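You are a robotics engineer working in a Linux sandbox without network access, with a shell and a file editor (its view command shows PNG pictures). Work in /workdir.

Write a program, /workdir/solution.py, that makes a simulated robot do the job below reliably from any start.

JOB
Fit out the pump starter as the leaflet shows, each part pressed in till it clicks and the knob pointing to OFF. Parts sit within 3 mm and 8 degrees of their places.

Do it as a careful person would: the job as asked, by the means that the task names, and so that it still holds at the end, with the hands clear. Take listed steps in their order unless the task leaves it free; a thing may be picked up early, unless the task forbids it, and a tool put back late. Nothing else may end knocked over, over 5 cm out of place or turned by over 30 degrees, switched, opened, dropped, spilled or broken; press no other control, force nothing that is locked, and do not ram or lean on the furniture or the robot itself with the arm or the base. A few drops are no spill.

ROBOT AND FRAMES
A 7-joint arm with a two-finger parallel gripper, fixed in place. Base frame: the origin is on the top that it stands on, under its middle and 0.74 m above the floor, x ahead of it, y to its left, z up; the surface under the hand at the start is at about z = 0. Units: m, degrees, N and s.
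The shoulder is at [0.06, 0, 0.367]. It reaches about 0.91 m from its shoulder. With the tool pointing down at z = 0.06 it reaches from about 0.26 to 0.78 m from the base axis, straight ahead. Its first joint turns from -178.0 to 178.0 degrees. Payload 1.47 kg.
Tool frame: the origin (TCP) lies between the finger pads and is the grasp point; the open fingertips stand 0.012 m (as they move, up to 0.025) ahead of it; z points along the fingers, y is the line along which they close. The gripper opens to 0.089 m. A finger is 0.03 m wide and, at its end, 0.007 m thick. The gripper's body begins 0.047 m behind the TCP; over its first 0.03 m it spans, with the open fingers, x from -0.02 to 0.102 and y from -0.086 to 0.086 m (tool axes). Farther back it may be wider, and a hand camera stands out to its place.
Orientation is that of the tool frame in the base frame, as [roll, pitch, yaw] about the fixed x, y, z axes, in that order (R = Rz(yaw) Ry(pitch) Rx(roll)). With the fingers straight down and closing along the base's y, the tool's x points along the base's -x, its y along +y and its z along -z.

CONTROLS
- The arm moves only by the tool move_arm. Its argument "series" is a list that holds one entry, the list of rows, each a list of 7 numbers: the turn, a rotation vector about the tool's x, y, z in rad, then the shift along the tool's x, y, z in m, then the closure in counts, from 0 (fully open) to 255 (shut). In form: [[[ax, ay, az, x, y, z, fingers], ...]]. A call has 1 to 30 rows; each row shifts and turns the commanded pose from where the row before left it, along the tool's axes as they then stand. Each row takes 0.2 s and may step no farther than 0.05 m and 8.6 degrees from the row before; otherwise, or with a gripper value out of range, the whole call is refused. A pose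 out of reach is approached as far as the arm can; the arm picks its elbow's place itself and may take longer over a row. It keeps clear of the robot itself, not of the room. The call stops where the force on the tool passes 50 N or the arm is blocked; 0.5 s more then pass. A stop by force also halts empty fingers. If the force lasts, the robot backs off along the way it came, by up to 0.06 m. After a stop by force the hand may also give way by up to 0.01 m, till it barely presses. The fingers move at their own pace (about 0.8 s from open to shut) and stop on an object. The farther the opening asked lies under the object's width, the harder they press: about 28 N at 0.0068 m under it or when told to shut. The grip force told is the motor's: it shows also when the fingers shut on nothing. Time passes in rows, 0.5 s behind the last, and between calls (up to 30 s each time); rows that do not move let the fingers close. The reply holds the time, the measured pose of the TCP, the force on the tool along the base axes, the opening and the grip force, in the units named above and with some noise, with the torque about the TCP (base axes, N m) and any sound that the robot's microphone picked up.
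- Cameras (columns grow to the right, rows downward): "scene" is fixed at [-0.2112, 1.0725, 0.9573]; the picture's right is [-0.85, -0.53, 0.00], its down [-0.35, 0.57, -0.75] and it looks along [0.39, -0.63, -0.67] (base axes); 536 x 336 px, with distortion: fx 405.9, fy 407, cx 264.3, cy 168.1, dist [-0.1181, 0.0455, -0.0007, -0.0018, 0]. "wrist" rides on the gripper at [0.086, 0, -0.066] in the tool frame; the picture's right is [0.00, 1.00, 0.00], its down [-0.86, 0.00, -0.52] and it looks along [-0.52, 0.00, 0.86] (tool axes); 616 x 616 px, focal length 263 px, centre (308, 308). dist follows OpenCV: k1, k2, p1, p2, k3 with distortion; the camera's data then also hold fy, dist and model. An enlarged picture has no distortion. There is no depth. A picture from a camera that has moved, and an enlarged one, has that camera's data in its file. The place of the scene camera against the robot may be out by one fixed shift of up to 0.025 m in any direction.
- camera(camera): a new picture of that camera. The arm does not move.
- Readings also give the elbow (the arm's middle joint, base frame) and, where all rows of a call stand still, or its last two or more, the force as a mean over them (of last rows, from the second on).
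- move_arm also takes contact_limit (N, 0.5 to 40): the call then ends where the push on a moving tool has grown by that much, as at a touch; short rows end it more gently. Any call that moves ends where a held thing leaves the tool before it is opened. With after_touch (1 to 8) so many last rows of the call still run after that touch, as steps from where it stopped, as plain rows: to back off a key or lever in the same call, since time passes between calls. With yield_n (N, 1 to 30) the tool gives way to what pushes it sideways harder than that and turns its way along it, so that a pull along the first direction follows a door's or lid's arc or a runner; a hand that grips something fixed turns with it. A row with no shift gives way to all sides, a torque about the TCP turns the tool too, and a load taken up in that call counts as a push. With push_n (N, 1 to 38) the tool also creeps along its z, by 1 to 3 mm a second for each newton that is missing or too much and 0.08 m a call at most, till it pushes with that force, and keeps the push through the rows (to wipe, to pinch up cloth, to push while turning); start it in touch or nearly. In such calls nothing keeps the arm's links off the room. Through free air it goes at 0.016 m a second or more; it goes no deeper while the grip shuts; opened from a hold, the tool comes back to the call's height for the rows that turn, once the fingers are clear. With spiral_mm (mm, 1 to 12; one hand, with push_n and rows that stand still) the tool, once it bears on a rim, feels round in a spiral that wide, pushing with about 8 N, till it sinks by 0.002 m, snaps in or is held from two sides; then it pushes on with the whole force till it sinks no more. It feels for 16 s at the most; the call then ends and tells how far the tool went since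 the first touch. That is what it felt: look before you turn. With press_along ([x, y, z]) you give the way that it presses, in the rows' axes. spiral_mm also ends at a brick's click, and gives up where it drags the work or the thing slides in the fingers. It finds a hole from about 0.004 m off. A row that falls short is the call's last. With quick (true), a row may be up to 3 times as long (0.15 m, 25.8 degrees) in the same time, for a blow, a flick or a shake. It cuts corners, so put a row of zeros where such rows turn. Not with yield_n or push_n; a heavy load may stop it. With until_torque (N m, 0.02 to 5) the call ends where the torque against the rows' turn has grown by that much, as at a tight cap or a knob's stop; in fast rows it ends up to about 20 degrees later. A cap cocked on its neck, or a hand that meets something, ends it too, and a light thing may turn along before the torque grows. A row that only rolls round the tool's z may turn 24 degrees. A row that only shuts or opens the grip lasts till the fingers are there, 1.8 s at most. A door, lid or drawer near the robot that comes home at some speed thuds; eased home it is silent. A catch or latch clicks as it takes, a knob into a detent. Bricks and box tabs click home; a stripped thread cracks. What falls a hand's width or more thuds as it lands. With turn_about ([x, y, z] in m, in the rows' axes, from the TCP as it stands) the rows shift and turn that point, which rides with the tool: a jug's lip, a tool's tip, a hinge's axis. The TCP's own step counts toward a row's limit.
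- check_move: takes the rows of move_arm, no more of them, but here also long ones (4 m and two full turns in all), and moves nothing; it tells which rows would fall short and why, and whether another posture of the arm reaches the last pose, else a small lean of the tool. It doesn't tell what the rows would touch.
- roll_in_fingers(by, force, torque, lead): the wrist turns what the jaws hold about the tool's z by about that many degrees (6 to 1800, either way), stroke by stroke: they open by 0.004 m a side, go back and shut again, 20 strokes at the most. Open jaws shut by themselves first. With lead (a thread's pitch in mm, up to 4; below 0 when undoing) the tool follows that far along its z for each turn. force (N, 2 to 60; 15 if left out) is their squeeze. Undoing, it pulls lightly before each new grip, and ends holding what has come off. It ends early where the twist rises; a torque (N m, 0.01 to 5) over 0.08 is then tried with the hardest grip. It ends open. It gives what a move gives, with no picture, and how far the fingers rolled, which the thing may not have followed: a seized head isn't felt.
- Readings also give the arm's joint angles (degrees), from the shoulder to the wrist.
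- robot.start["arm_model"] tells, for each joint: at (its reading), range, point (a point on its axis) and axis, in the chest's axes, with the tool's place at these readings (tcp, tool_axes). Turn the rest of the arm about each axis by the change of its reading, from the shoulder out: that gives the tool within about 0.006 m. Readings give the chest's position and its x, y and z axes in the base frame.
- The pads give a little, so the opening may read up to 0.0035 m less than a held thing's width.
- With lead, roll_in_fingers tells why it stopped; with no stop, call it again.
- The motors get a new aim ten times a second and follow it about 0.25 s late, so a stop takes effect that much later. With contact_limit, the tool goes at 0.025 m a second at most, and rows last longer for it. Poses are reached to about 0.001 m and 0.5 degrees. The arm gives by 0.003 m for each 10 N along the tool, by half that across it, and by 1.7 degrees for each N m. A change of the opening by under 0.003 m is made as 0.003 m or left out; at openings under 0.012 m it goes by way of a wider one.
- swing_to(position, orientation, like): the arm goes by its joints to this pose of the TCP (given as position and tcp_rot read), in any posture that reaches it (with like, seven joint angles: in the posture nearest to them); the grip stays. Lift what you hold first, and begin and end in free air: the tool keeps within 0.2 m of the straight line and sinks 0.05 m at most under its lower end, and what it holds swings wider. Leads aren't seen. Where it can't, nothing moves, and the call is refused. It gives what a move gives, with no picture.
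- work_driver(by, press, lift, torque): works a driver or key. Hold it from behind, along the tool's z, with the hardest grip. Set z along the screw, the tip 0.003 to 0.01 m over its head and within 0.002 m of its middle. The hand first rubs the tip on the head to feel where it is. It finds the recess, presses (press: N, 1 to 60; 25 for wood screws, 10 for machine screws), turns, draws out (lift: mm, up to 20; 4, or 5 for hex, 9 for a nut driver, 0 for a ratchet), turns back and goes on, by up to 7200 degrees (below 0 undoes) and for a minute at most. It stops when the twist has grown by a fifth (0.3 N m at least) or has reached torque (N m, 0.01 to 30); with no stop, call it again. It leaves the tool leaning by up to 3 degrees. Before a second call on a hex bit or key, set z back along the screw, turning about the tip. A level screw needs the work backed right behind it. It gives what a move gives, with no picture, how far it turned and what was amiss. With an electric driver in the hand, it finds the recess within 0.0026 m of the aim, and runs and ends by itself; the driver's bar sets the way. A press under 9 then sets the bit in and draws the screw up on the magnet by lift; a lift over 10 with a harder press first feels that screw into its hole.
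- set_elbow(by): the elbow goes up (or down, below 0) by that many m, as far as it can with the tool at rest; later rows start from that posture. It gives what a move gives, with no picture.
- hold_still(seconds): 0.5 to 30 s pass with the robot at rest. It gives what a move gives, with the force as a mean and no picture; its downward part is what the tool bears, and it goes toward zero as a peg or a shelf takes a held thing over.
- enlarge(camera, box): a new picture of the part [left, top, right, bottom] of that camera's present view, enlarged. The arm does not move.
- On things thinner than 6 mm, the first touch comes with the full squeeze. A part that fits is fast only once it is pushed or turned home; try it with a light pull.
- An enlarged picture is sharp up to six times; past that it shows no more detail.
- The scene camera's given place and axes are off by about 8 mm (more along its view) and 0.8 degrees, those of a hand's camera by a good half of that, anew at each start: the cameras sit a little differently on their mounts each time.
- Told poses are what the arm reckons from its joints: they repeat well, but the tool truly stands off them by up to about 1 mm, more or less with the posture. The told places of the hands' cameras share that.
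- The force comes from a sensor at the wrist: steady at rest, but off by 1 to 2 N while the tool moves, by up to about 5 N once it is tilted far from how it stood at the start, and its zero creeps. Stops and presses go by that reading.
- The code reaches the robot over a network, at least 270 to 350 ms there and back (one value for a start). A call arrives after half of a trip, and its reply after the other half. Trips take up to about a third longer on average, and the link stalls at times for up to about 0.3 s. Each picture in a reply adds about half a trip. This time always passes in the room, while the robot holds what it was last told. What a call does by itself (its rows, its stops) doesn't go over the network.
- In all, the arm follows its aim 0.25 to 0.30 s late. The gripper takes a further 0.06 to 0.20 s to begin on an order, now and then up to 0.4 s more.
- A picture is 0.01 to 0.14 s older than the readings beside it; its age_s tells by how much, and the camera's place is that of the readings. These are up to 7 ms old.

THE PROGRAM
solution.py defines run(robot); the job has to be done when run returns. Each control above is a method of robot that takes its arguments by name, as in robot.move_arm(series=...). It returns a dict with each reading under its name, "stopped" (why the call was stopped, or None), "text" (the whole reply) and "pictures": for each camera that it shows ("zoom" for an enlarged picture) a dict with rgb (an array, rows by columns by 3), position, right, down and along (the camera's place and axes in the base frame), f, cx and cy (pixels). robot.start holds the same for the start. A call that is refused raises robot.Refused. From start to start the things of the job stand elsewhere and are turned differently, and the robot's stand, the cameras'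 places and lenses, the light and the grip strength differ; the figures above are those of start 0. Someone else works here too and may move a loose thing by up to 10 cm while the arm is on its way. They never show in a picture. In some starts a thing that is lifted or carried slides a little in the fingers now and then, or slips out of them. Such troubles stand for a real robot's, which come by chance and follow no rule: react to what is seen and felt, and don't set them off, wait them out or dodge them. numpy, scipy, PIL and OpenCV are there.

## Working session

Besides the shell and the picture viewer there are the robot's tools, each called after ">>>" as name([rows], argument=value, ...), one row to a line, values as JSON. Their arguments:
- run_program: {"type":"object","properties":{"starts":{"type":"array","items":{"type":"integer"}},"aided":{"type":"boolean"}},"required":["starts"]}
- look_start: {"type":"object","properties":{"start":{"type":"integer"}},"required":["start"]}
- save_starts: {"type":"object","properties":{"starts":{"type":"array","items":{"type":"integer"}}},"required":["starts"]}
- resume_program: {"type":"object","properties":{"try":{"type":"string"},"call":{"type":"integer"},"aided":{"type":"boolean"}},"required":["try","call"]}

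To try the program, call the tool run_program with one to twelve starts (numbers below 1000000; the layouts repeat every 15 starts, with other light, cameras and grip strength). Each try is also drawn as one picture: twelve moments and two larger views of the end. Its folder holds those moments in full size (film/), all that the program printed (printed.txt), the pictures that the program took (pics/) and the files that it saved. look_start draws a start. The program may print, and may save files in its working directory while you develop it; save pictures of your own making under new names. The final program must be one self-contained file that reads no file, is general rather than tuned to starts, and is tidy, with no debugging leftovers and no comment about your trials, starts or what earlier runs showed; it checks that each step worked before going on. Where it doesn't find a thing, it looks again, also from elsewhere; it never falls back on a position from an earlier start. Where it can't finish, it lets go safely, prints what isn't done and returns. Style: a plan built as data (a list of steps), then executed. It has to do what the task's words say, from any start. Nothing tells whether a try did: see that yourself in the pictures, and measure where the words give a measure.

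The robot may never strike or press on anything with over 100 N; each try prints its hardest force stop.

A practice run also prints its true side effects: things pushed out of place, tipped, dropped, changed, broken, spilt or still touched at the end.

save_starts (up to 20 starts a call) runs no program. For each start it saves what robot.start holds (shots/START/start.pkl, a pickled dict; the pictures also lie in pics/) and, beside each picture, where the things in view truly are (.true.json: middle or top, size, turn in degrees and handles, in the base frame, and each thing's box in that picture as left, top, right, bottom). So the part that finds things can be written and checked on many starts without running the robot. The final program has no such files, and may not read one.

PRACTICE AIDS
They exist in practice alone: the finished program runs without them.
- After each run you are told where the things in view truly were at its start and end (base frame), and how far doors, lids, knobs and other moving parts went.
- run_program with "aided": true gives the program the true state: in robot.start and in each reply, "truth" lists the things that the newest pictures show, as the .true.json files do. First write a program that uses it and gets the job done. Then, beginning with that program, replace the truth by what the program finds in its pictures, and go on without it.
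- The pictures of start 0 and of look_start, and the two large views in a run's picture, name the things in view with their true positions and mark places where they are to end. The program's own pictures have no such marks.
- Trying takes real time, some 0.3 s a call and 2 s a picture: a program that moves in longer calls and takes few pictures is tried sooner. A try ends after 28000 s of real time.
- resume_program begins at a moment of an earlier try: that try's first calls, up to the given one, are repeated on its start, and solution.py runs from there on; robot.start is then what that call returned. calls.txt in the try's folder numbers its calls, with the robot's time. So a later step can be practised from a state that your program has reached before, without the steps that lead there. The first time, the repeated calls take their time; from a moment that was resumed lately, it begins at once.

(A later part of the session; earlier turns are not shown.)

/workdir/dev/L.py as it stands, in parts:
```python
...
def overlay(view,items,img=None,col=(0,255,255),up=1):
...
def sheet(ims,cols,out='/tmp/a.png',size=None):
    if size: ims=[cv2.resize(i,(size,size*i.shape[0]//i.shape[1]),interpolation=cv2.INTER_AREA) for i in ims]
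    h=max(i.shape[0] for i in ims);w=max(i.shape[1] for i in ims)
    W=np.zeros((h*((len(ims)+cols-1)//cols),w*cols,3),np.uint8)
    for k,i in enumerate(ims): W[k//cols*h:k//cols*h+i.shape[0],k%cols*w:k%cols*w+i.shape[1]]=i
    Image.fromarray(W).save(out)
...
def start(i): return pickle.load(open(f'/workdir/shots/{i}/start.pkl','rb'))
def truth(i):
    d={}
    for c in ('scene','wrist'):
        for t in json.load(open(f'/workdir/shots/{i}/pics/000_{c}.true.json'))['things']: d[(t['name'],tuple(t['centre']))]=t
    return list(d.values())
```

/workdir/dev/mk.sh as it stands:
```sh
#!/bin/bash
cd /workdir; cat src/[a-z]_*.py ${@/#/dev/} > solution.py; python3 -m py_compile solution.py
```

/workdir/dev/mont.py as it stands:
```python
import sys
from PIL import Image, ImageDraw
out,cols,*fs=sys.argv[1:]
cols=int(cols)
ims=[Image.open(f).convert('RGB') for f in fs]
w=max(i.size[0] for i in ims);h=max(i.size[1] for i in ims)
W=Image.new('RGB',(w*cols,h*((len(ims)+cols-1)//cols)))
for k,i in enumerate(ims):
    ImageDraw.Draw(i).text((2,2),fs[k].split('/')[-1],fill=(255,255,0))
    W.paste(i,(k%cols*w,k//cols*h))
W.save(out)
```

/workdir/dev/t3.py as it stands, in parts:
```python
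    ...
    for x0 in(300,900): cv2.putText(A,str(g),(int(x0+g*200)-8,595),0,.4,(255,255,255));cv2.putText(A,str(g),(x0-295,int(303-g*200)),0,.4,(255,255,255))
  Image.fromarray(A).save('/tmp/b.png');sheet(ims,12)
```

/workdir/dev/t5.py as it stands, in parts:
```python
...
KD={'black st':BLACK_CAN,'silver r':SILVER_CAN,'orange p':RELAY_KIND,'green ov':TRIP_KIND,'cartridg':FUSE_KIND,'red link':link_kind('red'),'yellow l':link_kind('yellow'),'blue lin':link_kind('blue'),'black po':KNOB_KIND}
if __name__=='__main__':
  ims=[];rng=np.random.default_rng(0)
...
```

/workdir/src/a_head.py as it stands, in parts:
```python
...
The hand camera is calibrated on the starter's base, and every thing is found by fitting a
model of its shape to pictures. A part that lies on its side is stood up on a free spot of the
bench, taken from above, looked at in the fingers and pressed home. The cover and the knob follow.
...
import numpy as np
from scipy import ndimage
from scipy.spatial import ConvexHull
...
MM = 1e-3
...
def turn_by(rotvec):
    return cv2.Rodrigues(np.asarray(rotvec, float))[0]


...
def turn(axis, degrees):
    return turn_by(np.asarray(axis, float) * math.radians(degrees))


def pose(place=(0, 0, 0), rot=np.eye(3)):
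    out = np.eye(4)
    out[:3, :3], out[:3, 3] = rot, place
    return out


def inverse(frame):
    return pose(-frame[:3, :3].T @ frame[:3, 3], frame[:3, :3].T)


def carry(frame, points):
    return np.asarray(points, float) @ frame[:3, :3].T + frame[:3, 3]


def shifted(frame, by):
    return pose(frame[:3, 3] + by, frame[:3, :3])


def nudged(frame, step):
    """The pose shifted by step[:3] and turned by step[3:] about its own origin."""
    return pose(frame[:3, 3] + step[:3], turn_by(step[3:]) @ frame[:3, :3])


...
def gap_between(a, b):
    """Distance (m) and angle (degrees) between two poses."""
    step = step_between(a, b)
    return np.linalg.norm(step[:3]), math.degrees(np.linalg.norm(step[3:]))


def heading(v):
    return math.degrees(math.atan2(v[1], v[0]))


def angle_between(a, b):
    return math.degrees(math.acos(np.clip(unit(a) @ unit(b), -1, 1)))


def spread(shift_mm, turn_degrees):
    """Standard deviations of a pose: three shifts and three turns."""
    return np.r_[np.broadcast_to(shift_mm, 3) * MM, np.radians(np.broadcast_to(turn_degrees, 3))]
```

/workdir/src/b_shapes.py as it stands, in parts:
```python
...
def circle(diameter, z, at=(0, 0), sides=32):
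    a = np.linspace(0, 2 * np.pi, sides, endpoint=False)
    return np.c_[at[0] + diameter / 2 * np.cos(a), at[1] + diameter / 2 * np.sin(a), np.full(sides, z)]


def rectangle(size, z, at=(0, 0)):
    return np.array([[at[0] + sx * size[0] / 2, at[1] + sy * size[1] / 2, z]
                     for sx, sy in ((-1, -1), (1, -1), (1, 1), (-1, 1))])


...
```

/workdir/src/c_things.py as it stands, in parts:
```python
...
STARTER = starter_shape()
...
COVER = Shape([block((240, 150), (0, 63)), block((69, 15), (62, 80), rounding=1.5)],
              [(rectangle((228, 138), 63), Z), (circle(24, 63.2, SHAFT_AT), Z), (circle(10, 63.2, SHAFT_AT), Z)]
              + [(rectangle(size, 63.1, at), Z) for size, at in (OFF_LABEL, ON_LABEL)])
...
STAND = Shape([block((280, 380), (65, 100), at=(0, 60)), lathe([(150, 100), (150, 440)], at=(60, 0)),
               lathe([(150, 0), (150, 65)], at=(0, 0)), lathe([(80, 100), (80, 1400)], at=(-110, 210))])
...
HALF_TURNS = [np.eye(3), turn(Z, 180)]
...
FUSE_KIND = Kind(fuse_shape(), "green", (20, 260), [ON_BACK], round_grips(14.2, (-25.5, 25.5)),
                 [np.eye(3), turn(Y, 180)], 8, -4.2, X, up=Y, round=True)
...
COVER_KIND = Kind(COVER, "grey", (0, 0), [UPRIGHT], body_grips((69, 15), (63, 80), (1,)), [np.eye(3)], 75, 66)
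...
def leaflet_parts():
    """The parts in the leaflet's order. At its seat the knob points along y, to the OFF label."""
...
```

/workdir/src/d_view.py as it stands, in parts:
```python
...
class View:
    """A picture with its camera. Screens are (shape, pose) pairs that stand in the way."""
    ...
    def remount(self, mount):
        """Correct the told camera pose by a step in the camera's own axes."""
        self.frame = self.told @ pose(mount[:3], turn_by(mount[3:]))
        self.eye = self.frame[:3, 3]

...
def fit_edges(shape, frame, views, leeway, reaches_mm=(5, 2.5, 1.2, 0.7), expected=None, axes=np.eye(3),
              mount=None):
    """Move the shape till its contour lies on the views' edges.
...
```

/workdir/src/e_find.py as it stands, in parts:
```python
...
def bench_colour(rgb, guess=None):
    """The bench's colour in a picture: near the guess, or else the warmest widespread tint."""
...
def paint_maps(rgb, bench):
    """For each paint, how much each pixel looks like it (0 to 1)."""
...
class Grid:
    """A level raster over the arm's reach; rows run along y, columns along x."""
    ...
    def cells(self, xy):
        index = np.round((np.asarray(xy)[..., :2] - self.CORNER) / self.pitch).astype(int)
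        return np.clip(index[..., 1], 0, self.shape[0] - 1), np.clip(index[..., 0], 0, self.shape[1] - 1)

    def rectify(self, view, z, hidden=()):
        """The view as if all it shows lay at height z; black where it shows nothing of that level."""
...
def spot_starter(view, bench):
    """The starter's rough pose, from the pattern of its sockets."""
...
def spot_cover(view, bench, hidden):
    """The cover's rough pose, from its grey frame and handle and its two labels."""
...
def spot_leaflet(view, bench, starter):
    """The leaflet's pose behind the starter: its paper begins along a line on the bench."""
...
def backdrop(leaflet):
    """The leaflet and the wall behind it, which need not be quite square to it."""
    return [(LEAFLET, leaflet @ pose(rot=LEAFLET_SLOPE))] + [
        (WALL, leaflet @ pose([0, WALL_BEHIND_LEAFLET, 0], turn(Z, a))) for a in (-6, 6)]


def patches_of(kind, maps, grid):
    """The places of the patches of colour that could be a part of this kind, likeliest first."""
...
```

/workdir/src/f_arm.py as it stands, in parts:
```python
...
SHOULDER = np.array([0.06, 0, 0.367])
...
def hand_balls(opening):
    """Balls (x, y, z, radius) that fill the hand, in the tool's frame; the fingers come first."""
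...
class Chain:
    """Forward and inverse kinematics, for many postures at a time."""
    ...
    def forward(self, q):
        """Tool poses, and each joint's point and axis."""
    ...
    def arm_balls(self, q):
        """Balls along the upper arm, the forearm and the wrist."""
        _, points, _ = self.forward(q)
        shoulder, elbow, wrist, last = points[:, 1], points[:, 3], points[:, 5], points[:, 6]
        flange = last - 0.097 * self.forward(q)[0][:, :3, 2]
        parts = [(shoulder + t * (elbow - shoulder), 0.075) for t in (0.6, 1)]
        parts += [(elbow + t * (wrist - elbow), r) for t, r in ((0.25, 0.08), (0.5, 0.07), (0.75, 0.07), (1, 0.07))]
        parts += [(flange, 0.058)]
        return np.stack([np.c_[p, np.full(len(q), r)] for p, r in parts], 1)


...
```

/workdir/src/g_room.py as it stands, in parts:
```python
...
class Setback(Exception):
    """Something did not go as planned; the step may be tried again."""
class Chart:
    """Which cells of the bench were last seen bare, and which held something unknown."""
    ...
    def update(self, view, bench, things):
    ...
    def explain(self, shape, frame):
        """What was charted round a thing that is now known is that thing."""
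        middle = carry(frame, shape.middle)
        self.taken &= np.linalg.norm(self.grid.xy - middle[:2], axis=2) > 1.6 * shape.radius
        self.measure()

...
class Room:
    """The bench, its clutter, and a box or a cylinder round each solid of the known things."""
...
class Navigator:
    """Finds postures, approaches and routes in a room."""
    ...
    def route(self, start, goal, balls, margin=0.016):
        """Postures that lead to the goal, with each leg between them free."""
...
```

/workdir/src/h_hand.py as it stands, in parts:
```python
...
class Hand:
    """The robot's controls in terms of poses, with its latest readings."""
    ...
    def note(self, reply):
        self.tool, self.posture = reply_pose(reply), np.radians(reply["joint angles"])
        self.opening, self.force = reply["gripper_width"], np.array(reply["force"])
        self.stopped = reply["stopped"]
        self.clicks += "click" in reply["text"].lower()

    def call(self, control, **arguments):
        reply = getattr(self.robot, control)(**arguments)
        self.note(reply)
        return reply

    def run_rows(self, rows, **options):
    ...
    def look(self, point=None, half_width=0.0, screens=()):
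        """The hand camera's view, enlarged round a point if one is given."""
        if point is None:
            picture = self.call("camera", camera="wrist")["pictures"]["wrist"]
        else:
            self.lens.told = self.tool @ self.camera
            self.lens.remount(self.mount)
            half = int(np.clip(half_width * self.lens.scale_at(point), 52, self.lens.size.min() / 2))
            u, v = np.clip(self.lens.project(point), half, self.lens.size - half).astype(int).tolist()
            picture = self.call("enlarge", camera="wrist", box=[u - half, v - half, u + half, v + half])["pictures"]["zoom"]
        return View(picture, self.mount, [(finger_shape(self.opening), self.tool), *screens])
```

```bash
cd /workdir && sed -i 's/^from scipy import ndimage$/from scipy import ndimage, optimize/' src/a_head.py && cat > src/i_scout.py <<'E'
# ---------------------------------------------------------------------------------------------
# Looking round the bench
# ---------------------------------------------------------------------------------------------

ROUGHLY_LEVEL = spread([15, 15, 8], [1.5, 1.5, 5])
SCREWED_DOWN = spread([15, 15, 0.4], [0.1, 0.1, 3])


def solve_mount(views, frames):
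    """The camera's correction and the one pose of a thing that best explain where each view saw it."""
    marks = rectangle((0.2, 0.14), 0)
    sightings = [inverse(view.frame) @ frame for view, frame in zip(views, frames)]

    def misses(x):
        mount, common = pose(x[:3], turn_by(x[3:6])), carry(nudged(frames[0], x[6:]), marks)
        seen = [carry(view.told @ mount @ s, marks) - common for view, s in zip(views, sightings)]
        return np.r_[np.ravel(seen), 0.05 * x[:3], common[:, 2]] / MM

    x = optimize.least_squares(misses, np.zeros(12), loss="soft_l1", x_scale=0.01).x
    return x[:6], nudged(frames[0], x[6:])


class Scout:
    """Knows where things are, and looks for them."""

    def __init__(self, robot):
        self.hand, self.chart, self.parts = Hand(robot), Chart(), leaflet_parts()
        self.starter = self.leaflet = self.bench = None
        self.load = np.zeros((0, 4))
        self.first_pictures = robot.start["pictures"]

    def things(self, but=None):
        known = [(STAND, np.eye(4))]
        if self.starter is not None:
            known += [(STARTER, self.starter), *backdrop(self.leaflet)]
        return known + [(p.kind.shape, p.frame) for p in self.parts if p.frame is not None and p is not but]

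    def navigator(self, but=None):
        return Navigator(self.hand.chain, Room(self.things(but), self.chart))

    def balls(self):
        return np.vstack([hand_balls(self.hand.opening), self.load])

    def go(self, posture, but=None):
        for waypoint in self.navigator(but).route(self.hand.posture, posture, self.balls()):
            self.hand.swing(waypoint)

    def viewpoints(self, target, distance):
        """Postures to look at a place from, the handiest first."""
        found = self.navigator().viewpoints(self.hand.camera, target, distance, self.balls())
        return sorted(found, key=lambda v: v[2] + 0.3 * np.abs(v[1] - self.hand.posture).max())

    def go_and_face(self, target, distance):
        found = self.viewpoints(target, distance)
        if found:
            self.go(found[0][1])
        return bool(found)

    def spot_starter_in(self, view):
        bench = bench_colour(view.rgb, self.bench)
        score, frame = spot_starter(view, bench) if bench is not None else (0, None)
        if score > 0.6:
            self.starter, self.leaflet = frame, spot_leaflet(view, bench, frame)[1]
        return score > 0.6

    def sweep(self):
        """Views from the fixed camera and from a hand that is held high and close in."""
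        yield View(self.first_pictures["scene"])
        yield self.hand.look()
        for swing in sorted(range(-90, 91, 45), key=lambda a: abs(math.radians(a) - self.hand.posture[0])):
            tucked = np.radians([swing, -35, 0, 125, 0, 60, 0])
            self.hand.swing(np.r_[self.hand.posture[0], tucked[1:]])
            self.hand.swing(tucked)
            yield self.hand.look()
            yield View(self.hand.call("camera", camera="scene")["pictures"]["scene"])

    def find_starter(self):
        for view in self.sweep():
            if self.spot_starter_in(view) and self.go_and_face(self.starter[:3, 3], 0.38):
                above = self.hand.look()
                behind = inverse(self.starter) @ self.leaflet
                if self.spot_starter_in(above):
                    self.leaflet = self.starter @ behind
                    self.bench = bench_colour(above.rgb)
                    return
        raise Setback("the starter is not to be seen")

    def fit_starter(self, view):
        rough = spot_starter(view, bench_colour(view.rgb, self.bench))[1]
        fits = [fit_edges(STARTER, shifted(rough, z * Z), [view], ROUGHLY_LEVEL, (7, 4, 2, 1, 0.7))
                for z in (-0.007, 0, 0.007)]
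        return max(fits, key=lambda fit: fit.agreement)

    def calibrate(self):
        """Find where the camera truly sits on the hand, and the starter, from views all round it."""
        middle = carry(self.starter, [0, 0, 0.02])
        options = [v for v in self.viewpoints(middle, 0.25) if v[2] < 1.4]
        chosen = options[:1]
        while 0 < len(chosen) < 6:
            chosen.append(max(options, key=lambda v: min(
                gap_between(v[0], c[0])[1] / 3 + angle_between(v[0][:3, 2], c[0][:3, 2]) for c in chosen) - 8 * v[2]))
        views, frames, leaflets = [], [], []
        for _, posture, _ in sorted(chosen, key=lambda v: v[1][6]):
            self.go(posture)
            view = self.hand.look(middle, 0.16)
            fit = self.fit_starter(view)
            if fit.agreement > 0.5:
                views.append(view)
                frames.append(fit.frame)
        if len(views) < 4:
            raise Setback("the starter does not show clearly enough")
        mount, starter = solve_mount(views, frames)
        for view in views:
            view.remount(mount)
        level = pose([*starter[:2, 3], 0], turn(Z, heading(starter[:3, 0])))
        fit = fit_edges(STARTER, starter, views, SCREWED_DOWN, (2, 1.2, 0.7), level, mount=mount)
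        if fit.agreement < 0.5:
            raise Setback("the views of the starter do not agree")
        self.leaflet = fit.frame @ inverse(self.starter) @ self.leaflet
        self.starter, self.hand.mount = fit.frame, fit.mount

    def find_leaflet(self):
        self.go_and_face(self.leaflet[:3, 3] - 0.04 * self.leaflet[:3, 1], 0.38)
        view = self.hand.look()
        score, frame = spot_leaflet(view, bench_colour(view.rgb, self.bench), self.starter)
        if score > 0.6:
            self.leaflet = frame

    def chart_view(self):
        view = self.hand.look()
        self.bench = bench_colour(view.rgb, self.bench)
        self.chart.update(view, self.bench, self.things())
        return view

    def examine(self, part, place):
        """Look closely at a place; the part's pose if it rests there."""
        kind = part.kind
        view = self.hand.look(place, kind.shape.radius + 0.035)
        view.screens += [(shape, frame) for shape, frame in self.things(part) if shape is not COVER]
        fit, share = find_part(kind, view, place, self.bench)
        if fit and fit.agreement > 0.62 and fit.seen > 0.55 and share > (0.05 if kind is FUSE_KIND else 0.25):
            return fit.frame

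    def examine_cover(self, rough, view=None):
        view = view or self.hand.look(carry(rough, COVER.middle), 0.17)
        fits = [fit_edges(COVER, rough @ pose(rot=half), [view], spread([15, 15, 0.7], [0.3, 0.3, 6]), (8, 4, 2, 1))
                for half in HALF_TURNS]
        fit = max(fits, key=lambda f: f.agreement)
        if fit.agreement > 0.55 and fit.seen > 0.6:
            return fit.frame

    def scan(self):
        """Look closely at whatever in the present view could be a part that is missing."""
        view, grid = self.chart_view(), Grid(1.5 * MM)
        missing = sorted((p for p in self.parts if p.frame is None), key=lambda p: p.kind is not COVER_KIND)
        maps = None
        for part in missing:
            if part.kind is COVER_KIND:
                score, rough = spot_cover(view, self.bench, self.things())
                part.frame = self.examine_cover(rough) if score > 0.55 else None
            else:
                maps = maps or paint_maps(grid.rectify(view, 0.015, self.things()), self.bench)
                known = [(carry(p.frame, p.kind.shape.middle), p.kind.shape.radius) for p in self.parts
                         if p.frame is not None and p.kind is not COVER_KIND]
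                places = [place for place in patches_of(part.kind, maps, grid)
                          if all(np.linalg.norm((place - at)[:2]) > 0.8 * radius for at, radius in known)
                          and np.linalg.norm(place[:2] - view.eye[:2]) < 1.1 * view.eye[2]]
                part.frame = next((f for f in (self.examine(part, p) for p in places[:4]) if f is not None), None)
            if part.frame is not None:
                self.chart.explain(part.kind.shape, part.frame)

    def search(self, wanted, near):
        """Go over the bench, beginning near a place, till the wanted parts are found."""
        lattice = [(x, y, 0) for x in np.arange(-0.5, 0.51, 0.25) for y in (-0.3, -0.1, 0.1)]
        stations = [s for s in carry(self.starter, lattice) if 0.2 < np.linalg.norm((s - SHOULDER)[:2]) < 0.9]
        for station in [near, *sorted(stations, key=lambda s: np.linalg.norm(s - near))]:
            if all(part.frame is not None for part in wanted):
                return
            if self.go_and_face(station, 0.36):
                self.scan()

    def survey(self):
        self.search(self.parts, self.starter[:3, 3])


E
cat > dev/e5.py <<'E'
def traced(cls, name, show):
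    old = getattr(cls, name)
    def new(self, *a, **k):
        out = old(self, *a, **k); show(self, out, *a, **k); return out
    setattr(cls, name, new)
import pickle, time
LOG=[]
_fp=find_part
def find_part(kind, view, near, bench, *a, **k):
    fit, share = _fp(kind, view, near, bench, *a, **k)
    LOG.append(('part', kind.paint, kind.patch, dict(rgb=view.rgb, f=view.f, centre=view.centre, frame=view.frame), near, bench, fit and (fit.frame, fit.agreement, fit.seen), share))
    return fit, share
def run(robot):
    traced(Scout,'fit_starter',lambda s,o,v: print(' base agr %.2f'%o.agreement,end=''))
    s = Scout(robot)
    t0=time.process_time()
    try:
        s.find_starter(); s.calibrate(); s.find_leaflet()
        print('\nmount', (s.hand.mount*[1e3,1e3,1e3,57.3,57.3,57.3]).round(2), 'base', (s.starter[:3,3]*1e3).round(1), 'leaflet', (inverse(s.starter)@s.leaflet)[:2,3].round(3))
        s.survey()
    except Setback as e: print('SETBACK', e)
    print('missing', [p.name for p in s.parts if p.frame is None], 'cpu %.0f'%(time.process_time()-t0))
    pickle.dump(dict(starter=s.starter, leaflet=s.leaflet, mount=s.hand.mount, bench=s.bench, frames=[p.frame for p in s.parts], bare=s.chart.bare, taken=s.chart.taken, posture=s.hand.posture, log=LOG), open('state.pkl','wb'))
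E
dev/mk.sh e5.py
```

```text
(no output)
```

>>> run_program(starts=[0,3])

```text
start 0: the program crashed; ended at 1 s after 1 calls; force stops 0; side effects: none; picture: runs/007_start0/film.png
truly, at the start (base frame, m): black start capacitor middle [0.414, 0.443, 0.018], turned -111.0 degrees; silver run capacitor middle [0.419, 0.186, 0.014], turned 164.0 degrees; orange plug-in relay middle [0.18, 0.513, 0.011], turned -44.0 degrees; green overload trip middle [0.333, 0.397, 0.013], turned 174.0 degrees; cartridge fuse middle [0.191, 0.274, 0.007], turned 46.0 degrees; cartridge fuse middle [0.261, 0.551, 0.007], turned 90.0 degrees; red link plug middle [0.173, 0.188, 0.007], turned 10.0 degrees; yellow link plug middle [0.369, 0.314, 0.007], turned 57.0 degrees; blue link plug middle [0.581, 0.457, 0.007], turned -101.0 degrees; clear starter cover middle [0.243, -0.089, 0.04], turned -104.0 degrees; black pointer knob middle [0.378, -0.003, 0.008], turned 13.0 degrees
truly, at the end (base frame, m): black start capacitor middle [0.414, 0.443, 0.018], turned -111.0 degrees; silver run capacitor middle [0.419, 0.186, 0.014], turned 164.0 degrees; orange plug-in relay middle [0.18, 0.513, 0.011], turned -44.0 degrees; green overload trip middle [0.333, 0.397, 0.013], turned 174.0 degrees; cartridge fuse middle [0.191, 0.274, 0.007], turned 46.0 degrees; cartridge fuse middle [0.261, 0.551, 0.007], turned 90.0 degrees; red link plug middle [0.173, 0.188, 0.007], turned 10.0 degrees; yellow link plug middle [0.369, 0.314, 0.007], turned 57.0 degrees; blue link plug middle [0.581, 0.457, 0.007], turned -101.0 degrees; clear starter cover middle [0.243, -0.089, 0.04], turned -104.0 degrees; black pointer knob middle [0.378, -0.003, 0.008],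 turned 13.0 degrees
Traceback (most recent call last):
  File "solution.py", line 1521, in run
    s.find_starter(); s.calibrate(); s.find_leaflet()
    ~~~~~~~~~~~~~~^^
  File "solution.py", line 1396, in find_starter
    for view in self.sweep():
                ~~~~~~~~~~^^
  File "solution.py", line 1387, in sweep
    yield self.hand.look()
          ~~~~~~~~~~~~~~^^
  File "solution.py", line 1309, in look
    picture = self.call("camera", camera="wrist")["pictures"]["wrist"]
              ~~~~~~~~~^^^^^^^^^^^^^^^^^^^^^^^^^^
  File "solution.py", line 1263, in call
    self.note(reply)
    ~~~~~~~~~^^^^^^^
  File "solution.py", line 1256, in note
    self.tool, self.posture = reply_pose(reply), np.radians(reply["joint angles"])
                              ~~~~~~~~~~^^^^^^^
  File "solution.py", line 902, in reply_pose
    return pose(reply["position"], Rotation.from_euler("xyz", reply["tcp_rot"], degrees=True).as_matrix())
                ~~~~~^^^^^^^^^^^^
KeyError: 'position'

start 3: the program crashed; ended at 1 s after 1 calls; force stops 0; side effects: none; picture: runs/007_start3/film.png
truly, at the start (base frame, m): black start capacitor middle [0.014, -0.194, 0.018], turned 55.0 degrees; silver run capacitor middle [0.154, -0.193, 0.014], turned -104.0 degrees; orange plug-in relay middle [0.32, -0.141, 0.011], turned 136.0 degrees; green overload trip middle [0.495, -0.229, 0.013], turned -148.0 degrees; cartridge fuse middle [0.223, -0.371, 0.007], turned -69.0 degrees; cartridge fuse middle [0.168, 0.091, 0.007], turned 74.0 degrees; red link plug middle [0.276, -0.309, 0.007], turned 6.0 degrees; yellow link plug middle [0.257, -0.128, 0.007], turned 114.0 degrees; blue link plug middle [0.293, 0.083, 0.007], turned -48.0 degrees; clear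 starter cover middle [0.553, -0.542, 0.04], turned -19.0 degrees; black pointer knob middle [0.582, -0.308, 0.008], turned 148.0 degrees
truly, at the end (base frame, m): black start capacitor middle [0.014, -0.194, 0.018], turned 55.0 degrees; silver run capacitor middle [0.154, -0.193, 0.014], turned -104.0 degrees; orange plug-in relay middle [0.32, -0.141, 0.011], turned 136.0 degrees; green overload trip middle [0.495, -0.229, 0.013], turned -148.0 degrees; cartridge fuse middle [0.223, -0.371, 0.007], turned -69.0 degrees; cartridge fuse middle [0.168, 0.091, 0.007], turned 74.0 degrees; red link plug middle [0.276, -0.309, 0.007], turned 6.0 degrees; yellow link plug middle [0.257, -0.128, 0.007], turned 114.0 degrees; blue link plug middle [0.293, 0.083, 0.007], turned -48.0 degrees; clear starter cover middle [0.553, -0.542, 0.04], turned -19.0 degrees; black pointer knob middle [0.582, -0.308, 0.008], turned 148.0 degrees
Traceback (most recent call last):
  File "solution.py", line 1521, in run
    s.find_starter(); s.calibrate(); s.find_leaflet()
    ~~~~~~~~~~~~~~^^
  File "solution.py", line 1396, in find_starter
    for view in self.sweep():
                ~~~~~~~~~~^^
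  File "solution.py", line 1387, in sweep
    yield self.hand.look()
          ~~~~~~~~~~~~~~^^
  File "solution.py", line 1309, in look
    picture = self.call("camera", camera="wrist")["pictures"]["wrist"]
              ~~~~~~~~~^^^^^^^^^^^^^^^^^^^^^^^^^^
  File "solution.py", line 1263, in call
    self.note(reply)
    ~~~~~~~~~^^^^^^^
  File "solution.py", line 1256, in note
    self.tool, self.posture = reply_pose(reply), np.radians(reply["joint angles"])
                              ~~~~~~~~~~^^^^^^^
  File "solution.py", line 902, in reply_pose
    return pose(reply["position"], Rotation.from_euler("xyz", reply["tcp_rot"], degrees=True).as_matrix())
                ~~~~~^^^^^^^^^^^^
KeyError: 'position'
```

```bash
cd /workdir && python3 - <<'E'
def sub(f,a,b):
    s=open(f).read(); assert s.count(a)==1,(f,a,s.count(a)); open(f,'w').write(s.replace(a,b))
sub('src/h_hand.py','''    def call(self, control, **arguments):
        reply = getattr(self.robot, control)(**arguments)
        self.note(reply)
        return reply
''','''    def call(self, control, **arguments):
        self.note(getattr(self.robot, control)(**arguments))
''')
sub('src/h_hand.py','self.call("camera", camera="wrist")','self.robot.camera(camera="wrist")')
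sub('src/h_hand.py','self.call("enlarge", camera="wrist", box','self.robot.enlarge(camera="wrist", box')
sub('src/i_scout.py','self.hand.call("camera", camera="scene")','self.hand.robot.camera(camera="scene")')
E
cd dev; cat > t8.py <<'E'
from L import *
class R: pass
for i in range(15):
    r=R();r.start=start(i);s=Scout(r);v=View(r.start['pictures']['scene'])
    b=bench_colour(v.rgb);t0=time.time();sc=spot_starter(v,b)[0]
    ok=s.spot_starter_in(v)
    vp=s.viewpoints(s.starter[:3,3],0.38) if ok else []
    print(i,round(sc,2),ok,len(vp),np.exp(b)-8,vp and (np.degrees(vp[0][1]).round(),round(vp[0][2],2)),'%.1f'%(time.time()-t0))
    if vp: print('    route',len(s.navigator().route(s.hand.posture,vp[0][1],s.balls())))
E
python3 t8.py; cat t4.py
```

```text
0 0.9 True 0 [176. 155. 128.] [] 1.0
1 0.91 True 0 [144. 119.  92.] [] 0.9
2 0.93 True 0 [134. 117. 103.] [] 0.9
3 0.9 True 0 [147. 127. 106.] [] 1.0
4 0.93 True 0 [141. 111.  84.] [] 0.9
5 0.91 True 0 [150. 128. 109.] [] 1.0
6 0.88 True 0 [173. 151. 131.] [] 1.0
7 0.89 True 0 [165. 133. 104.] [] 0.9
8 0.9 True 0 [152. 129. 106.] [] 0.9
9 0.9 True 0 [144. 126. 109.] [] 0.9
10 0.88 True 0 [151. 131. 112.] [] 0.8
11 0.88 True 0 [150. 136. 112.] [] 0.9
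12 0.92 True 0 [139. 116.  97.] [] 1.0
13 0.87 True 0 [146. 126. 104.] [] 0.9
14 0.91 True 0 [151. 130. 115.] [] 1.0
from L import *
HAND=lambda T,o=0.0888:[(finger_shape(o),T)]
out={}
for i in range(15):
    s=start(i);r=[]
    for c in('scene','wrist'):
        v=View(s['pictures'][c],screens=HAND(reply_pose(s)) if c=='wrist' else ());t0=time.time()
        b=bench_colour(v.rgb);sc,B=spot_starter(v,b)
        r.append(f"{c} {sc:.2f} {B[:2,3]} {heading(B[:3,0]):.0f}")
        if c=='scene':
            out[i]=B;sl,Lf=spot_leaflet(v,b,B);rel=inverse(B)@Lf;r.append(f"leaf {sl:.2f} {rel[:2,3]} {heading(rel[:3,0]):.0f}")
            P=np.array([carry(inverse(B),t['centre']) for t in truth(i) if 'leaf' not in t['name'] and 'cover' not in t['name']]);r.append(f"x {P[:,0].min():.2f} {P[:,0].max():.2f} y {P[:,1].min():.2f} {P[:,1].max():.2f}")
            t=[t for t in truth(i) if 'cover' in t['name']][0];r.append(f"cov {carry(inverse(B),t['centre'])[:2]} {(t['yaw']-heading(B[:3,0])+180)%360-180:.0f}")
    print(i,' | '.join(r))
print(time.time()-t0);pickle.dump(out,open('bases.pkl','wb'))
```

```bash
cd /workdir && python3 - <<'E'
def sub(f,a,b):
    s=open(f).read(); assert s.count(a)==1,(f,a,s.count(a)); open(f,'w').write(s.replace(a,b))
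sub('src/f_arm.py','''        """Balls along the upper arm, the forearm and the wrist."""
        _, points, _ = self.forward(q)
        shoulder, elbow, wrist, last = points[:, 1], points[:, 3], points[:, 5], points[:, 6]
        flange = last - 0.097 * self.forward(q)[0][:, :3, 2]
        parts = [(shoulder + t * (elbow - shoulder), 0.075) for t in (0.6, 1)]
        parts += [(elbow + t * (wrist - elbow), r) for t, r in ((0.25, 0.08), (0.5, 0.07), (0.75, 0.07), (1, 0.07))]
        parts += [(flange, 0.058)]
''','''        """Balls along the forearm and the wrist."""
        tools, points, _ = self.forward(q)
        elbow, wrist, last = points[:, 3], points[:, 5], points[:, 6]
        parts = [(elbow + t * (wrist - elbow), 0.075) for t in (0, 0.25, 0.5, 0.75, 1)]
        parts += [(last - 0.097 * tools[:, :3, 2], 0.058)]
''')
open('dev/ed.py','w').write('''def sub(f,a,b):
    f='/workdir/src/'+f if '/' not in f else f
    s=open(f).read(); assert s.count(a)==1,(f,a[:60],s.count(a)); open(f,'w').write(s.replace(a,b))
def between(f,a,b,new):
    f='/workdir/src/'+f if '/' not in f else f
    s=open(f).read(); i=s.index(a); j=s.index(b,i+1) if b else len(s); open(f,'w').write(s[:i]+new+s[j:])
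''')
E
cd dev; python3 t8.py; python3 - <<'E'
from L import *
s=start(0);K=Chain(s);q=np.radians([s['joint angles']]);t,p,a=K.forward(q);print(t[0],p[0],K.arm_balls(q)[0],sep='\n')
E
```

```text
0 0.9 True 55 [176. 155. 128.] (array([  11.,  -15.,   -0.,  136.,    8.,   65., -133.]), np.float64(0.0)) 1.0
    route 1
1 0.91 True 65 [144. 119.  92.] (array([ -59.,   12.,    0.,  105.,    7.,   70., -142.]), np.float64(0.0)) 0.9
    route 1
2 0.93 True 63 [134. 117. 103.] (array([  -0.,   11.,    0.,  107.,    7.,   70., -143.]), np.float64(0.0)) 1.0
    route 1
3 0.9 True 61 [147. 127. 106.] (array([-30.,   3.,  -0., 117.,  -8.,  67., 134.]), np.float64(0.0)) 0.9
    route 1
4 0.93 True 59 [141. 111.  84.] (array([  8.,  13.,  -0., 105.,  -8.,  69., 131.]), np.float64(0.0)) 0.8
    route 1
5 0.91 True 59 [150. 128. 109.] (array([-26.,  -7.,   0., 128.,  -8.,  66., 138.]), np.float64(0.0)) 0.9
    route 1
6 0.88 True 59 [173. 151. 131.] (array([ -54.,    4.,    0.,  116.,    8.,   67., -137.]), np.float64(0.0)) 1.0
    route 1
7 0.89 True 65 [165. 133. 104.] (array([ -11.,   -7.,   -0.,  128.,    8.,   65., -135.]), np.float64(0.0)) 0.9
    route 1
8 0.9 True 61 [152. 129. 106.] (array([-36., -13.,   0., 135., -11.,  61., 110.]), np.float64(0.0)) 1.0
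    route 1
9 0.9 True 62 [144. 126. 109.] (array([ -17.,   16.,    0.,  100.,    7.,   71., -140.]), np.float64(0.0)) 1.0
    route 1
10 0.88 True 51 [151. 131. 112.] (array([  22.,  -13.,   -0.,  134.,    7.,   67., -142.]), np.float64(0.0)) 0.8
    route 1
11 0.88 True 60 [150. 136. 112.] (array([-25.,  18.,  -0.,  97.,  -7.,  72., 137.]), np.float64(0.0)) 0.9
    route 1
12 0.92 True 59 [139. 116.  97.] (array([ -13.,   -0.,   -0.,  121.,    8.,   66., -137.]), np.float64(0.0)) 1.0
    route 1
13 0.87 True 64 [146. 126. 104.] (array([-41., -15.,   0., 138., -12.,  56.,  86.]), np.float64(0.0)) 1.0
    route 1
14 0.91 True 57 [151. 130. 115.] (array([ 15.,   8.,  -0., 110.,  -8.,  69., 138.]), np.float64(0.0)) 1.0
    route 1
[[-1.   -0.    0.    0.26]
 [-0.    1.    0.    0.46]
 [-0.    0.   -1.    0.33]
 [ 0.    0.    0.    1.  ]]
[[0.06 0.   0.37]
 [0.06 0.   0.37]
 [0.07 0.03 0.66]
 [0.09 0.07 0.65]
 [0.23 0.39 0.57]
 [0.23 0.39 0.57]
 [0.26 0.46 0.48]]
[[0.09 0.07 0.65 0.07]
 [0.13 0.15 0.63 0.07]
 [0.16 0.23 0.61 0.07]
 [0.2  0.31 0.59 0.07]
 [0.23 0.39 0.57 0.07]
 [0.26 0.46 0.57 0.06]]
```

```bash
cd /workdir && dev/mk.sh e5.py
```

```text
(no output)
```

>>> run_program(starts=[0,3])

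```text
start 0: the program ran to its end; ended at 136 s after 89 calls; force stops 0; side effects: none; picture: runs/008_start0/film.png
truly, at the start (base frame, m): black start capacitor middle [0.414, 0.443, 0.018], turned -111.0 degrees; silver run capacitor middle [0.419, 0.186, 0.014], turned 164.0 degrees; orange plug-in relay middle [0.18, 0.513, 0.011], turned -44.0 degrees; green overload trip middle [0.333, 0.397, 0.013], turned 174.0 degrees; cartridge fuse middle [0.191, 0.274, 0.007], turned 46.0 degrees; cartridge fuse middle [0.261, 0.551, 0.007], turned 90.0 degrees; red link plug middle [0.173, 0.188, 0.007], turned 10.0 degrees; yellow link plug middle [0.369, 0.314, 0.007], turned 57.0 degrees; blue link plug middle [0.581, 0.457, 0.007], turned -101.0 degrees; clear starter cover middle [0.243, -0.089, 0.04], turned -104.0 degrees; black pointer knob middle [0.378, -0.003, 0.008], turned 13.0 degrees
truly, at the end (base frame, m): black start capacitor middle [0.414, 0.443, 0.018], turned -111.0 degrees; silver run capacitor middle [0.419, 0.186, 0.014], turned 164.0 degrees; orange plug-in relay middle [0.18, 0.513, 0.011], turned -44.0 degrees; green overload trip middle [0.333, 0.397, 0.013], turned 174.0 degrees; cartridge fuse middle [0.191, 0.274, 0.007], turned 46.0 degrees; cartridge fuse middle [0.261, 0.551, 0.007], turned 90.0 degrees; red link plug middle [0.173, 0.188, 0.007], turned 10.0 degrees; yellow link plug middle [0.369, 0.314, 0.007], turned 57.0 degrees; blue link plug middle [0.581, 0.457, 0.007], turned -101.0 degrees; clear starter cover middle [0.243, -0.089, 0.04], turned -104.0 degrees; black pointer knob middle [0.378, -0.003, 0.008], turned 13.0 degrees
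 base agr 0.86 base agr 0.89 base agr 0.83 base agr 0.93 base agr 0.89 base agr 0.82
mount [-0.21 -0.12 -2.12  0.07 -0.54  0.18] base [3.216e+02 1.692e+02 1.000e-01] leaflet [-0.115  0.204]
missing ['blue link plug'] cpu 12

start 3: the program ran to its end; ended at 89 s after 70 calls; force stops 0; side effects: none; picture: runs/008_start3/film.png
truly, at the start (base frame, m): black start capacitor middle [0.014, -0.194, 0.018], turned 55.0 degrees; silver run capacitor middle [0.154, -0.193, 0.014], turned -104.0 degrees; orange plug-in relay middle [0.32, -0.141, 0.011], turned 136.0 degrees; green overload trip middle [0.495, -0.229, 0.013], turned -148.0 degrees; cartridge fuse middle [0.223, -0.371, 0.007], turned -69.0 degrees; cartridge fuse middle [0.168, 0.091, 0.007], turned 74.0 degrees; red link plug middle [0.276, -0.309, 0.007], turned 6.0 degrees; yellow link plug middle [0.257, -0.128, 0.007], turned 114.0 degrees; blue link plug middle [0.293, 0.083, 0.007], turned -48.0 degrees; clear starter cover middle [0.553, -0.542, 0.04], turned -19.0 degrees; black pointer knob middle [0.582, -0.308, 0.008], turned 148.0 degrees
truly, at the end (base frame, m): black start capacitor middle [0.014, -0.194, 0.018], turned 55.0 degrees; silver run capacitor middle [0.154, -0.193, 0.014], turned -104.0 degrees; orange plug-in relay middle [0.32, -0.141, 0.011], turned 136.0 degrees; green overload trip middle [0.495, -0.229, 0.013], turned -148.0 degrees; cartridge fuse middle [0.223, -0.371, 0.007], turned -69.0 degrees; cartridge fuse middle [0.168, 0.091, 0.007], turned 74.0 degrees; red link plug middle [0.276, -0.309, 0.007], turned 6.0 degrees; yellow link plug middle [0.257, -0.128, 0.007], turned 114.0 degrees; blue link plug middle [0.293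, 0.083, 0.007], turned -48.0 degrees; clear starter cover middle [0.553, -0.542, 0.04], turned -19.0 degrees; black pointer knob middle [0.582, -0.308, 0.008], turned 148.0 degrees
 base agr 0.89 base agr 0.95 base agr 0.91 base agr 0.91 base agr 0.92 base agr 0.94
mount [ 2.67 -0.21  2.17  0.18 -0.09  0.06] base [ 3.875e+02 -2.889e+02 -2.000e-01] leaflet [0.    0.204]
missing [] cpu 13
```

```bash
cd /workdir/dev && cat > t9.py <<'E'
from t5 import *
import os
NAMES=['black st','silver r','orange p','green ov','cartridg','cartridg','blue lin','yellow l','red link','clear st','black po']
def state(run): return pickle.load(open(f'/workdir/runs/{run}/state.pkl','rb'))
def mkview(d):
    v=View(dict(rgb=d['rgb'],f=d['f'],cx=d['centre'][0]+.5,cy=d['centre'][1]+.5,position=d['frame'][:3,3],right=d['frame'][:3,0],down=d['frame'][:3,1],along=d['frame'][:3,2]));return v
if __name__=='__main__':
  ims=[];maps=[]
  for run in sys.argv[1:]:
    st=state(run);s=int(run.split('start')[1])%15;T=truth(s);out=[]
    for n,p,F in zip(NAMES,leaflet_parts(),st['frames']):
        if F is None: out.append(n+' MISSING');continue
        c=carry(F,p.kind.shape.middle);t=min((t for t in T if t['name'][:8]==n),key=lambda t:np.linalg.norm(c-t['centre']))
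        d=np.linalg.norm(c-t['centre'])*1e3
        out.append('%.1f'%d+('/%.0f'%((heading(F[:3,0])-t['yaw']+180)%360-180) if n in('clear st','black po','green ov') else '')+(' '+n if d>3 else ''))
    print(run,*out,sep=' | ')
    for e in st['log']:
        _,paint,patch,vd,near,bench,fit,share=e
        kind=[p.kind for p in leaflet_parts() if p.kind.paint==paint and p.kind.patch==patch][0]
        n=NAMES[[p.kind.paint==paint and p.kind.patch==patch for p in leaflet_parts()].index(True)]
        true=any(t['name'][:8]==n and np.linalg.norm(near-t['centre'])<0.035 for t in T)
        acc=bool(fit) and fit[1]>0.62 and fit[2]>0.55 and share>(0.05 if kind is FUSE_KIND else .25)
        if acc!=true or (fit and 0.52<fit[1]<0.72):
            print('   ',len(ims),n,'true' if true else 'false',fit and 'agr %.2f seen %.2f share %.2f'%(fit[1],fit[2],share))
            v=mkview(vd);ims.append(cv2.resize(overlay(v,[(kind.shape,fit[0])] if fit else []),(256,256),interpolation=cv2.INTER_AREA))
    m=np.zeros((*st['bare'].shape,3),np.uint8);m[st['bare']]=(0,110,0);m[st['taken']]=(200,0,0);g=Grid(4*MM)
    for t in T: cv2.circle(m,tuple(int(x) for x in g.cells(np.array(t['centre']))[::-1]),2,(255,255,0),-1)
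    maps.append(m[::-1])
  if ims: sheet(ims[:24],6)
  sheet(maps,5,'/tmp/b.png')
E
python3 t9.py 008_start0 008_start3; python3 mont.py /tmp/c.png 2 /tmp/a.png /tmp/b.png
```

```text
008_start0 | 3.3 black st | 2.3 | 3.4 orange p | 2.6/0 | 3.2 cartridg | 2.8 | blue lin MISSING | 2.8 | 2.1 | 2.3/-0 | 2.4/-0
    0 cartridg true agr 0.62 seen 1.00 share 0.36
    1 cartridg true agr 0.67 seen 1.00 share 0.39
008_start3 | 0.7 | 3.0 | 1.3 | 0.7/-1 | 1.9 | 2.8 | 1.1 | 2.6 | 3.1 red link | 2.1/-1 | 2.6/-0
    2 cartridg true agr 0.05 seen 0.93 share 0.78
    3 cartridg true agr 0.66 seen 0.69 share 0.33
    4 black st true agr 0.84 seen 0.47 share 0.49
    5 black st true agr 0.61 seen 0.49 share 0.62
```

View /tmp/b.png

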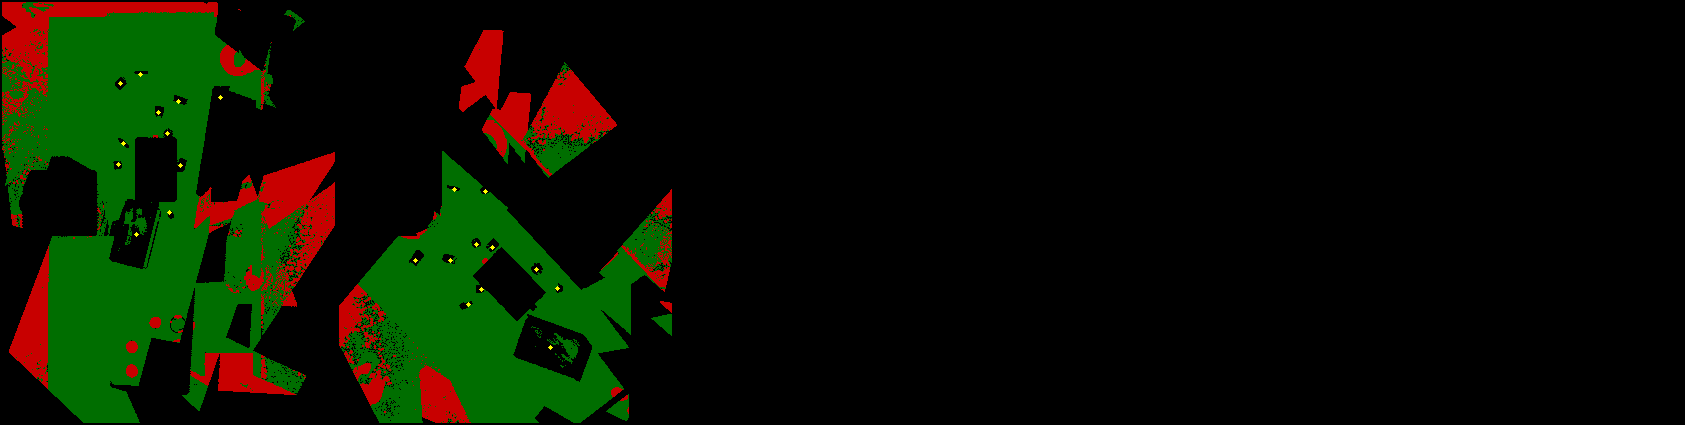

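```bash
cd /workdir/dev && cat > t10.py <<'E'
from t9 import *
for run in sys.argv[1:]:
    st=state(run);s=int(run.split('start')[1])%15;T=truth(s)
    for e in st['log']:
        _,paint,patch,vd,near,bench,fit,share=e
        k=[p.kind.paint==paint and p.kind.patch==patch for p in leaflet_parts()].index(True);kind=leaflet_parts()[k].kind
        if not fit or fit[1]<0.6: continue
        c=carry(fit[0],kind.shape.middle);t=min((t for t in T if t['name'][:8]==NAMES[k]),key=lambda t:np.linalg.norm(c-t['centre']))
        print(NAMES[k],'%.2f'%fit[1],(c-t['centre'])*1e3,'eye',vd['frame'][:3,3],'rel',c-vd['frame'][:3,3], 'right',vd['frame'][:2,0])
E
python3 t10.py 008_start0 008_start3; ls ../runs/008_start0/pics/*.png | head -20 | xargs -n1 basename | tr '\n' ' '
```

```text
black st 0.95 [ 2.57 -1.99 -0.61] eye [0.32 0.17 0.36] rel [ 0.09  0.27 -0.35] right [-0.98  0.18]
silver r 1.00 [ 1.63 -1.55  0.41] eye [0.32 0.17 0.36] rel [ 0.1   0.02 -0.35] right [-0.98  0.18]
green ov 0.99 [ 2.34 -0.66 -0.83] eye [0.32 0.17 0.36] rel [ 0.01  0.23 -0.35] right [-0.98  0.18]
cartridg 0.86 [ 2.73 -1.57 -0.14] eye [0.32 0.17 0.36] rel [-0.06  0.38 -0.36] right [-0.98  0.18]
cartridg 0.62 [ 2.68 -0.69 -0.07] eye [0.32 0.17 0.36] rel [-0.13  0.11 -0.36] right [-0.98  0.18]
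yellow l 0.99 [ 2.52 -1.14  0.2 ] eye [0.32 0.17 0.36] rel [ 0.05  0.15 -0.36] right [-0.98  0.18]
red link 0.95 [ 2.03 -0.56 -0.23] eye [0.32 0.17 0.36] rel [-0.15  0.02 -0.36] right [-0.98  0.18]
black po 0.94 [ 1.66 -1.77 -0.24] eye [0.32 0.17 0.36] rel [ 0.06 -0.17 -0.35] right [-0.98  0.18]
orange p 0.92 [ 3.09 -1.43 -0.29] eye [0.22 0.17 0.36] rel [-0.04  0.34 -0.35] right [-0.99 -0.16]
cartridg 0.67 [ 2.71 -0.61 -0.09] eye [0.22 0.17 0.36] rel [-0.03  0.11 -0.36] right [-0.99 -0.16]
silver r 1.00 [-0.68  2.91  0.01] eye [ 0.39 -0.29  0.36] rel [-0.23  0.1  -0.34] right [-0.64  0.77]
orange p 0.97 [ 0.26  1.24 -0.22] eye [ 0.39 -0.29  0.36] rel [-0.07  0.15 -0.35] right [-0.64  0.77]
green ov 0.99 [-0.37 -0.38 -0.5 ] eye [ 0.39 -0.29  0.36] rel [ 0.11  0.06 -0.34] right [-0.64  0.77]
cartridg 0.66 [-1.69  2.23  0.03] eye [ 0.39 -0.29  0.36] rel [-0.17 -0.08 -0.35] right [-0.64  0.77]
yellow l 0.99 [0.37 2.59 0.08] eye [ 0.39 -0.29  0.36] rel [-0.13  0.16 -0.35] right [-0.64  0.77]
red link 0.91 [-2.1   2.26 -0.54] eye [ 0.39 -0.29  0.36] rel [-0.11 -0.02 -0.35] right [-0.64  0.77]
black po 0.90 [-2.18 -1.35 -0.3 ] eye [ 0.39 -0.29  0.36] rel [ 0.19 -0.02 -0.35] right [-0.64  0.77]
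black st 0.84 [-0.63  4.19 -0.48] eye [ 0.32 -0.35  0.36] rel [-0.3   0.16 -0.34] right [-0.64  0.77]
cartridg 0.75 [ 0.03  1.93 -0.21] eye [ 0.28 -0.04  0.36] rel [-0.11  0.13 -0.35] right [-0.64  0.77]
blue lin 1.00 [-0.43  0.96 -0.2 ] eye [ 0.28 -0.04  0.36] rel [ 0.01  0.12 -0.35] right [-0.64  0.77]
black st 0.61 [6.87 7.07 0.02] eye [ 0.17 -0.5   0.36] rel [-0.15  0.31 -0.34] right [0. 1.]
black st 0.97 [ 0.37  0.09 -0.62] eye [ 0.   -0.32  0.36] rel [ 0.01  0.13 -0.34] right [0.64 0.77]
000_scene.png 000_wrist.png 002_wrist.png 005_zoom.png 007_zoom.png 012_zoom.png 016_zoom.png 021_zoom.png 023_zoom.png 026_wrist.png 028_wrist.png 029_zoom.png 030_zoom.png 032_zoom.png 033_zoom.png 034_zoom.png 035_zoom.png 036_zoom.png 037_zoom.png 040_wrist.png 
```

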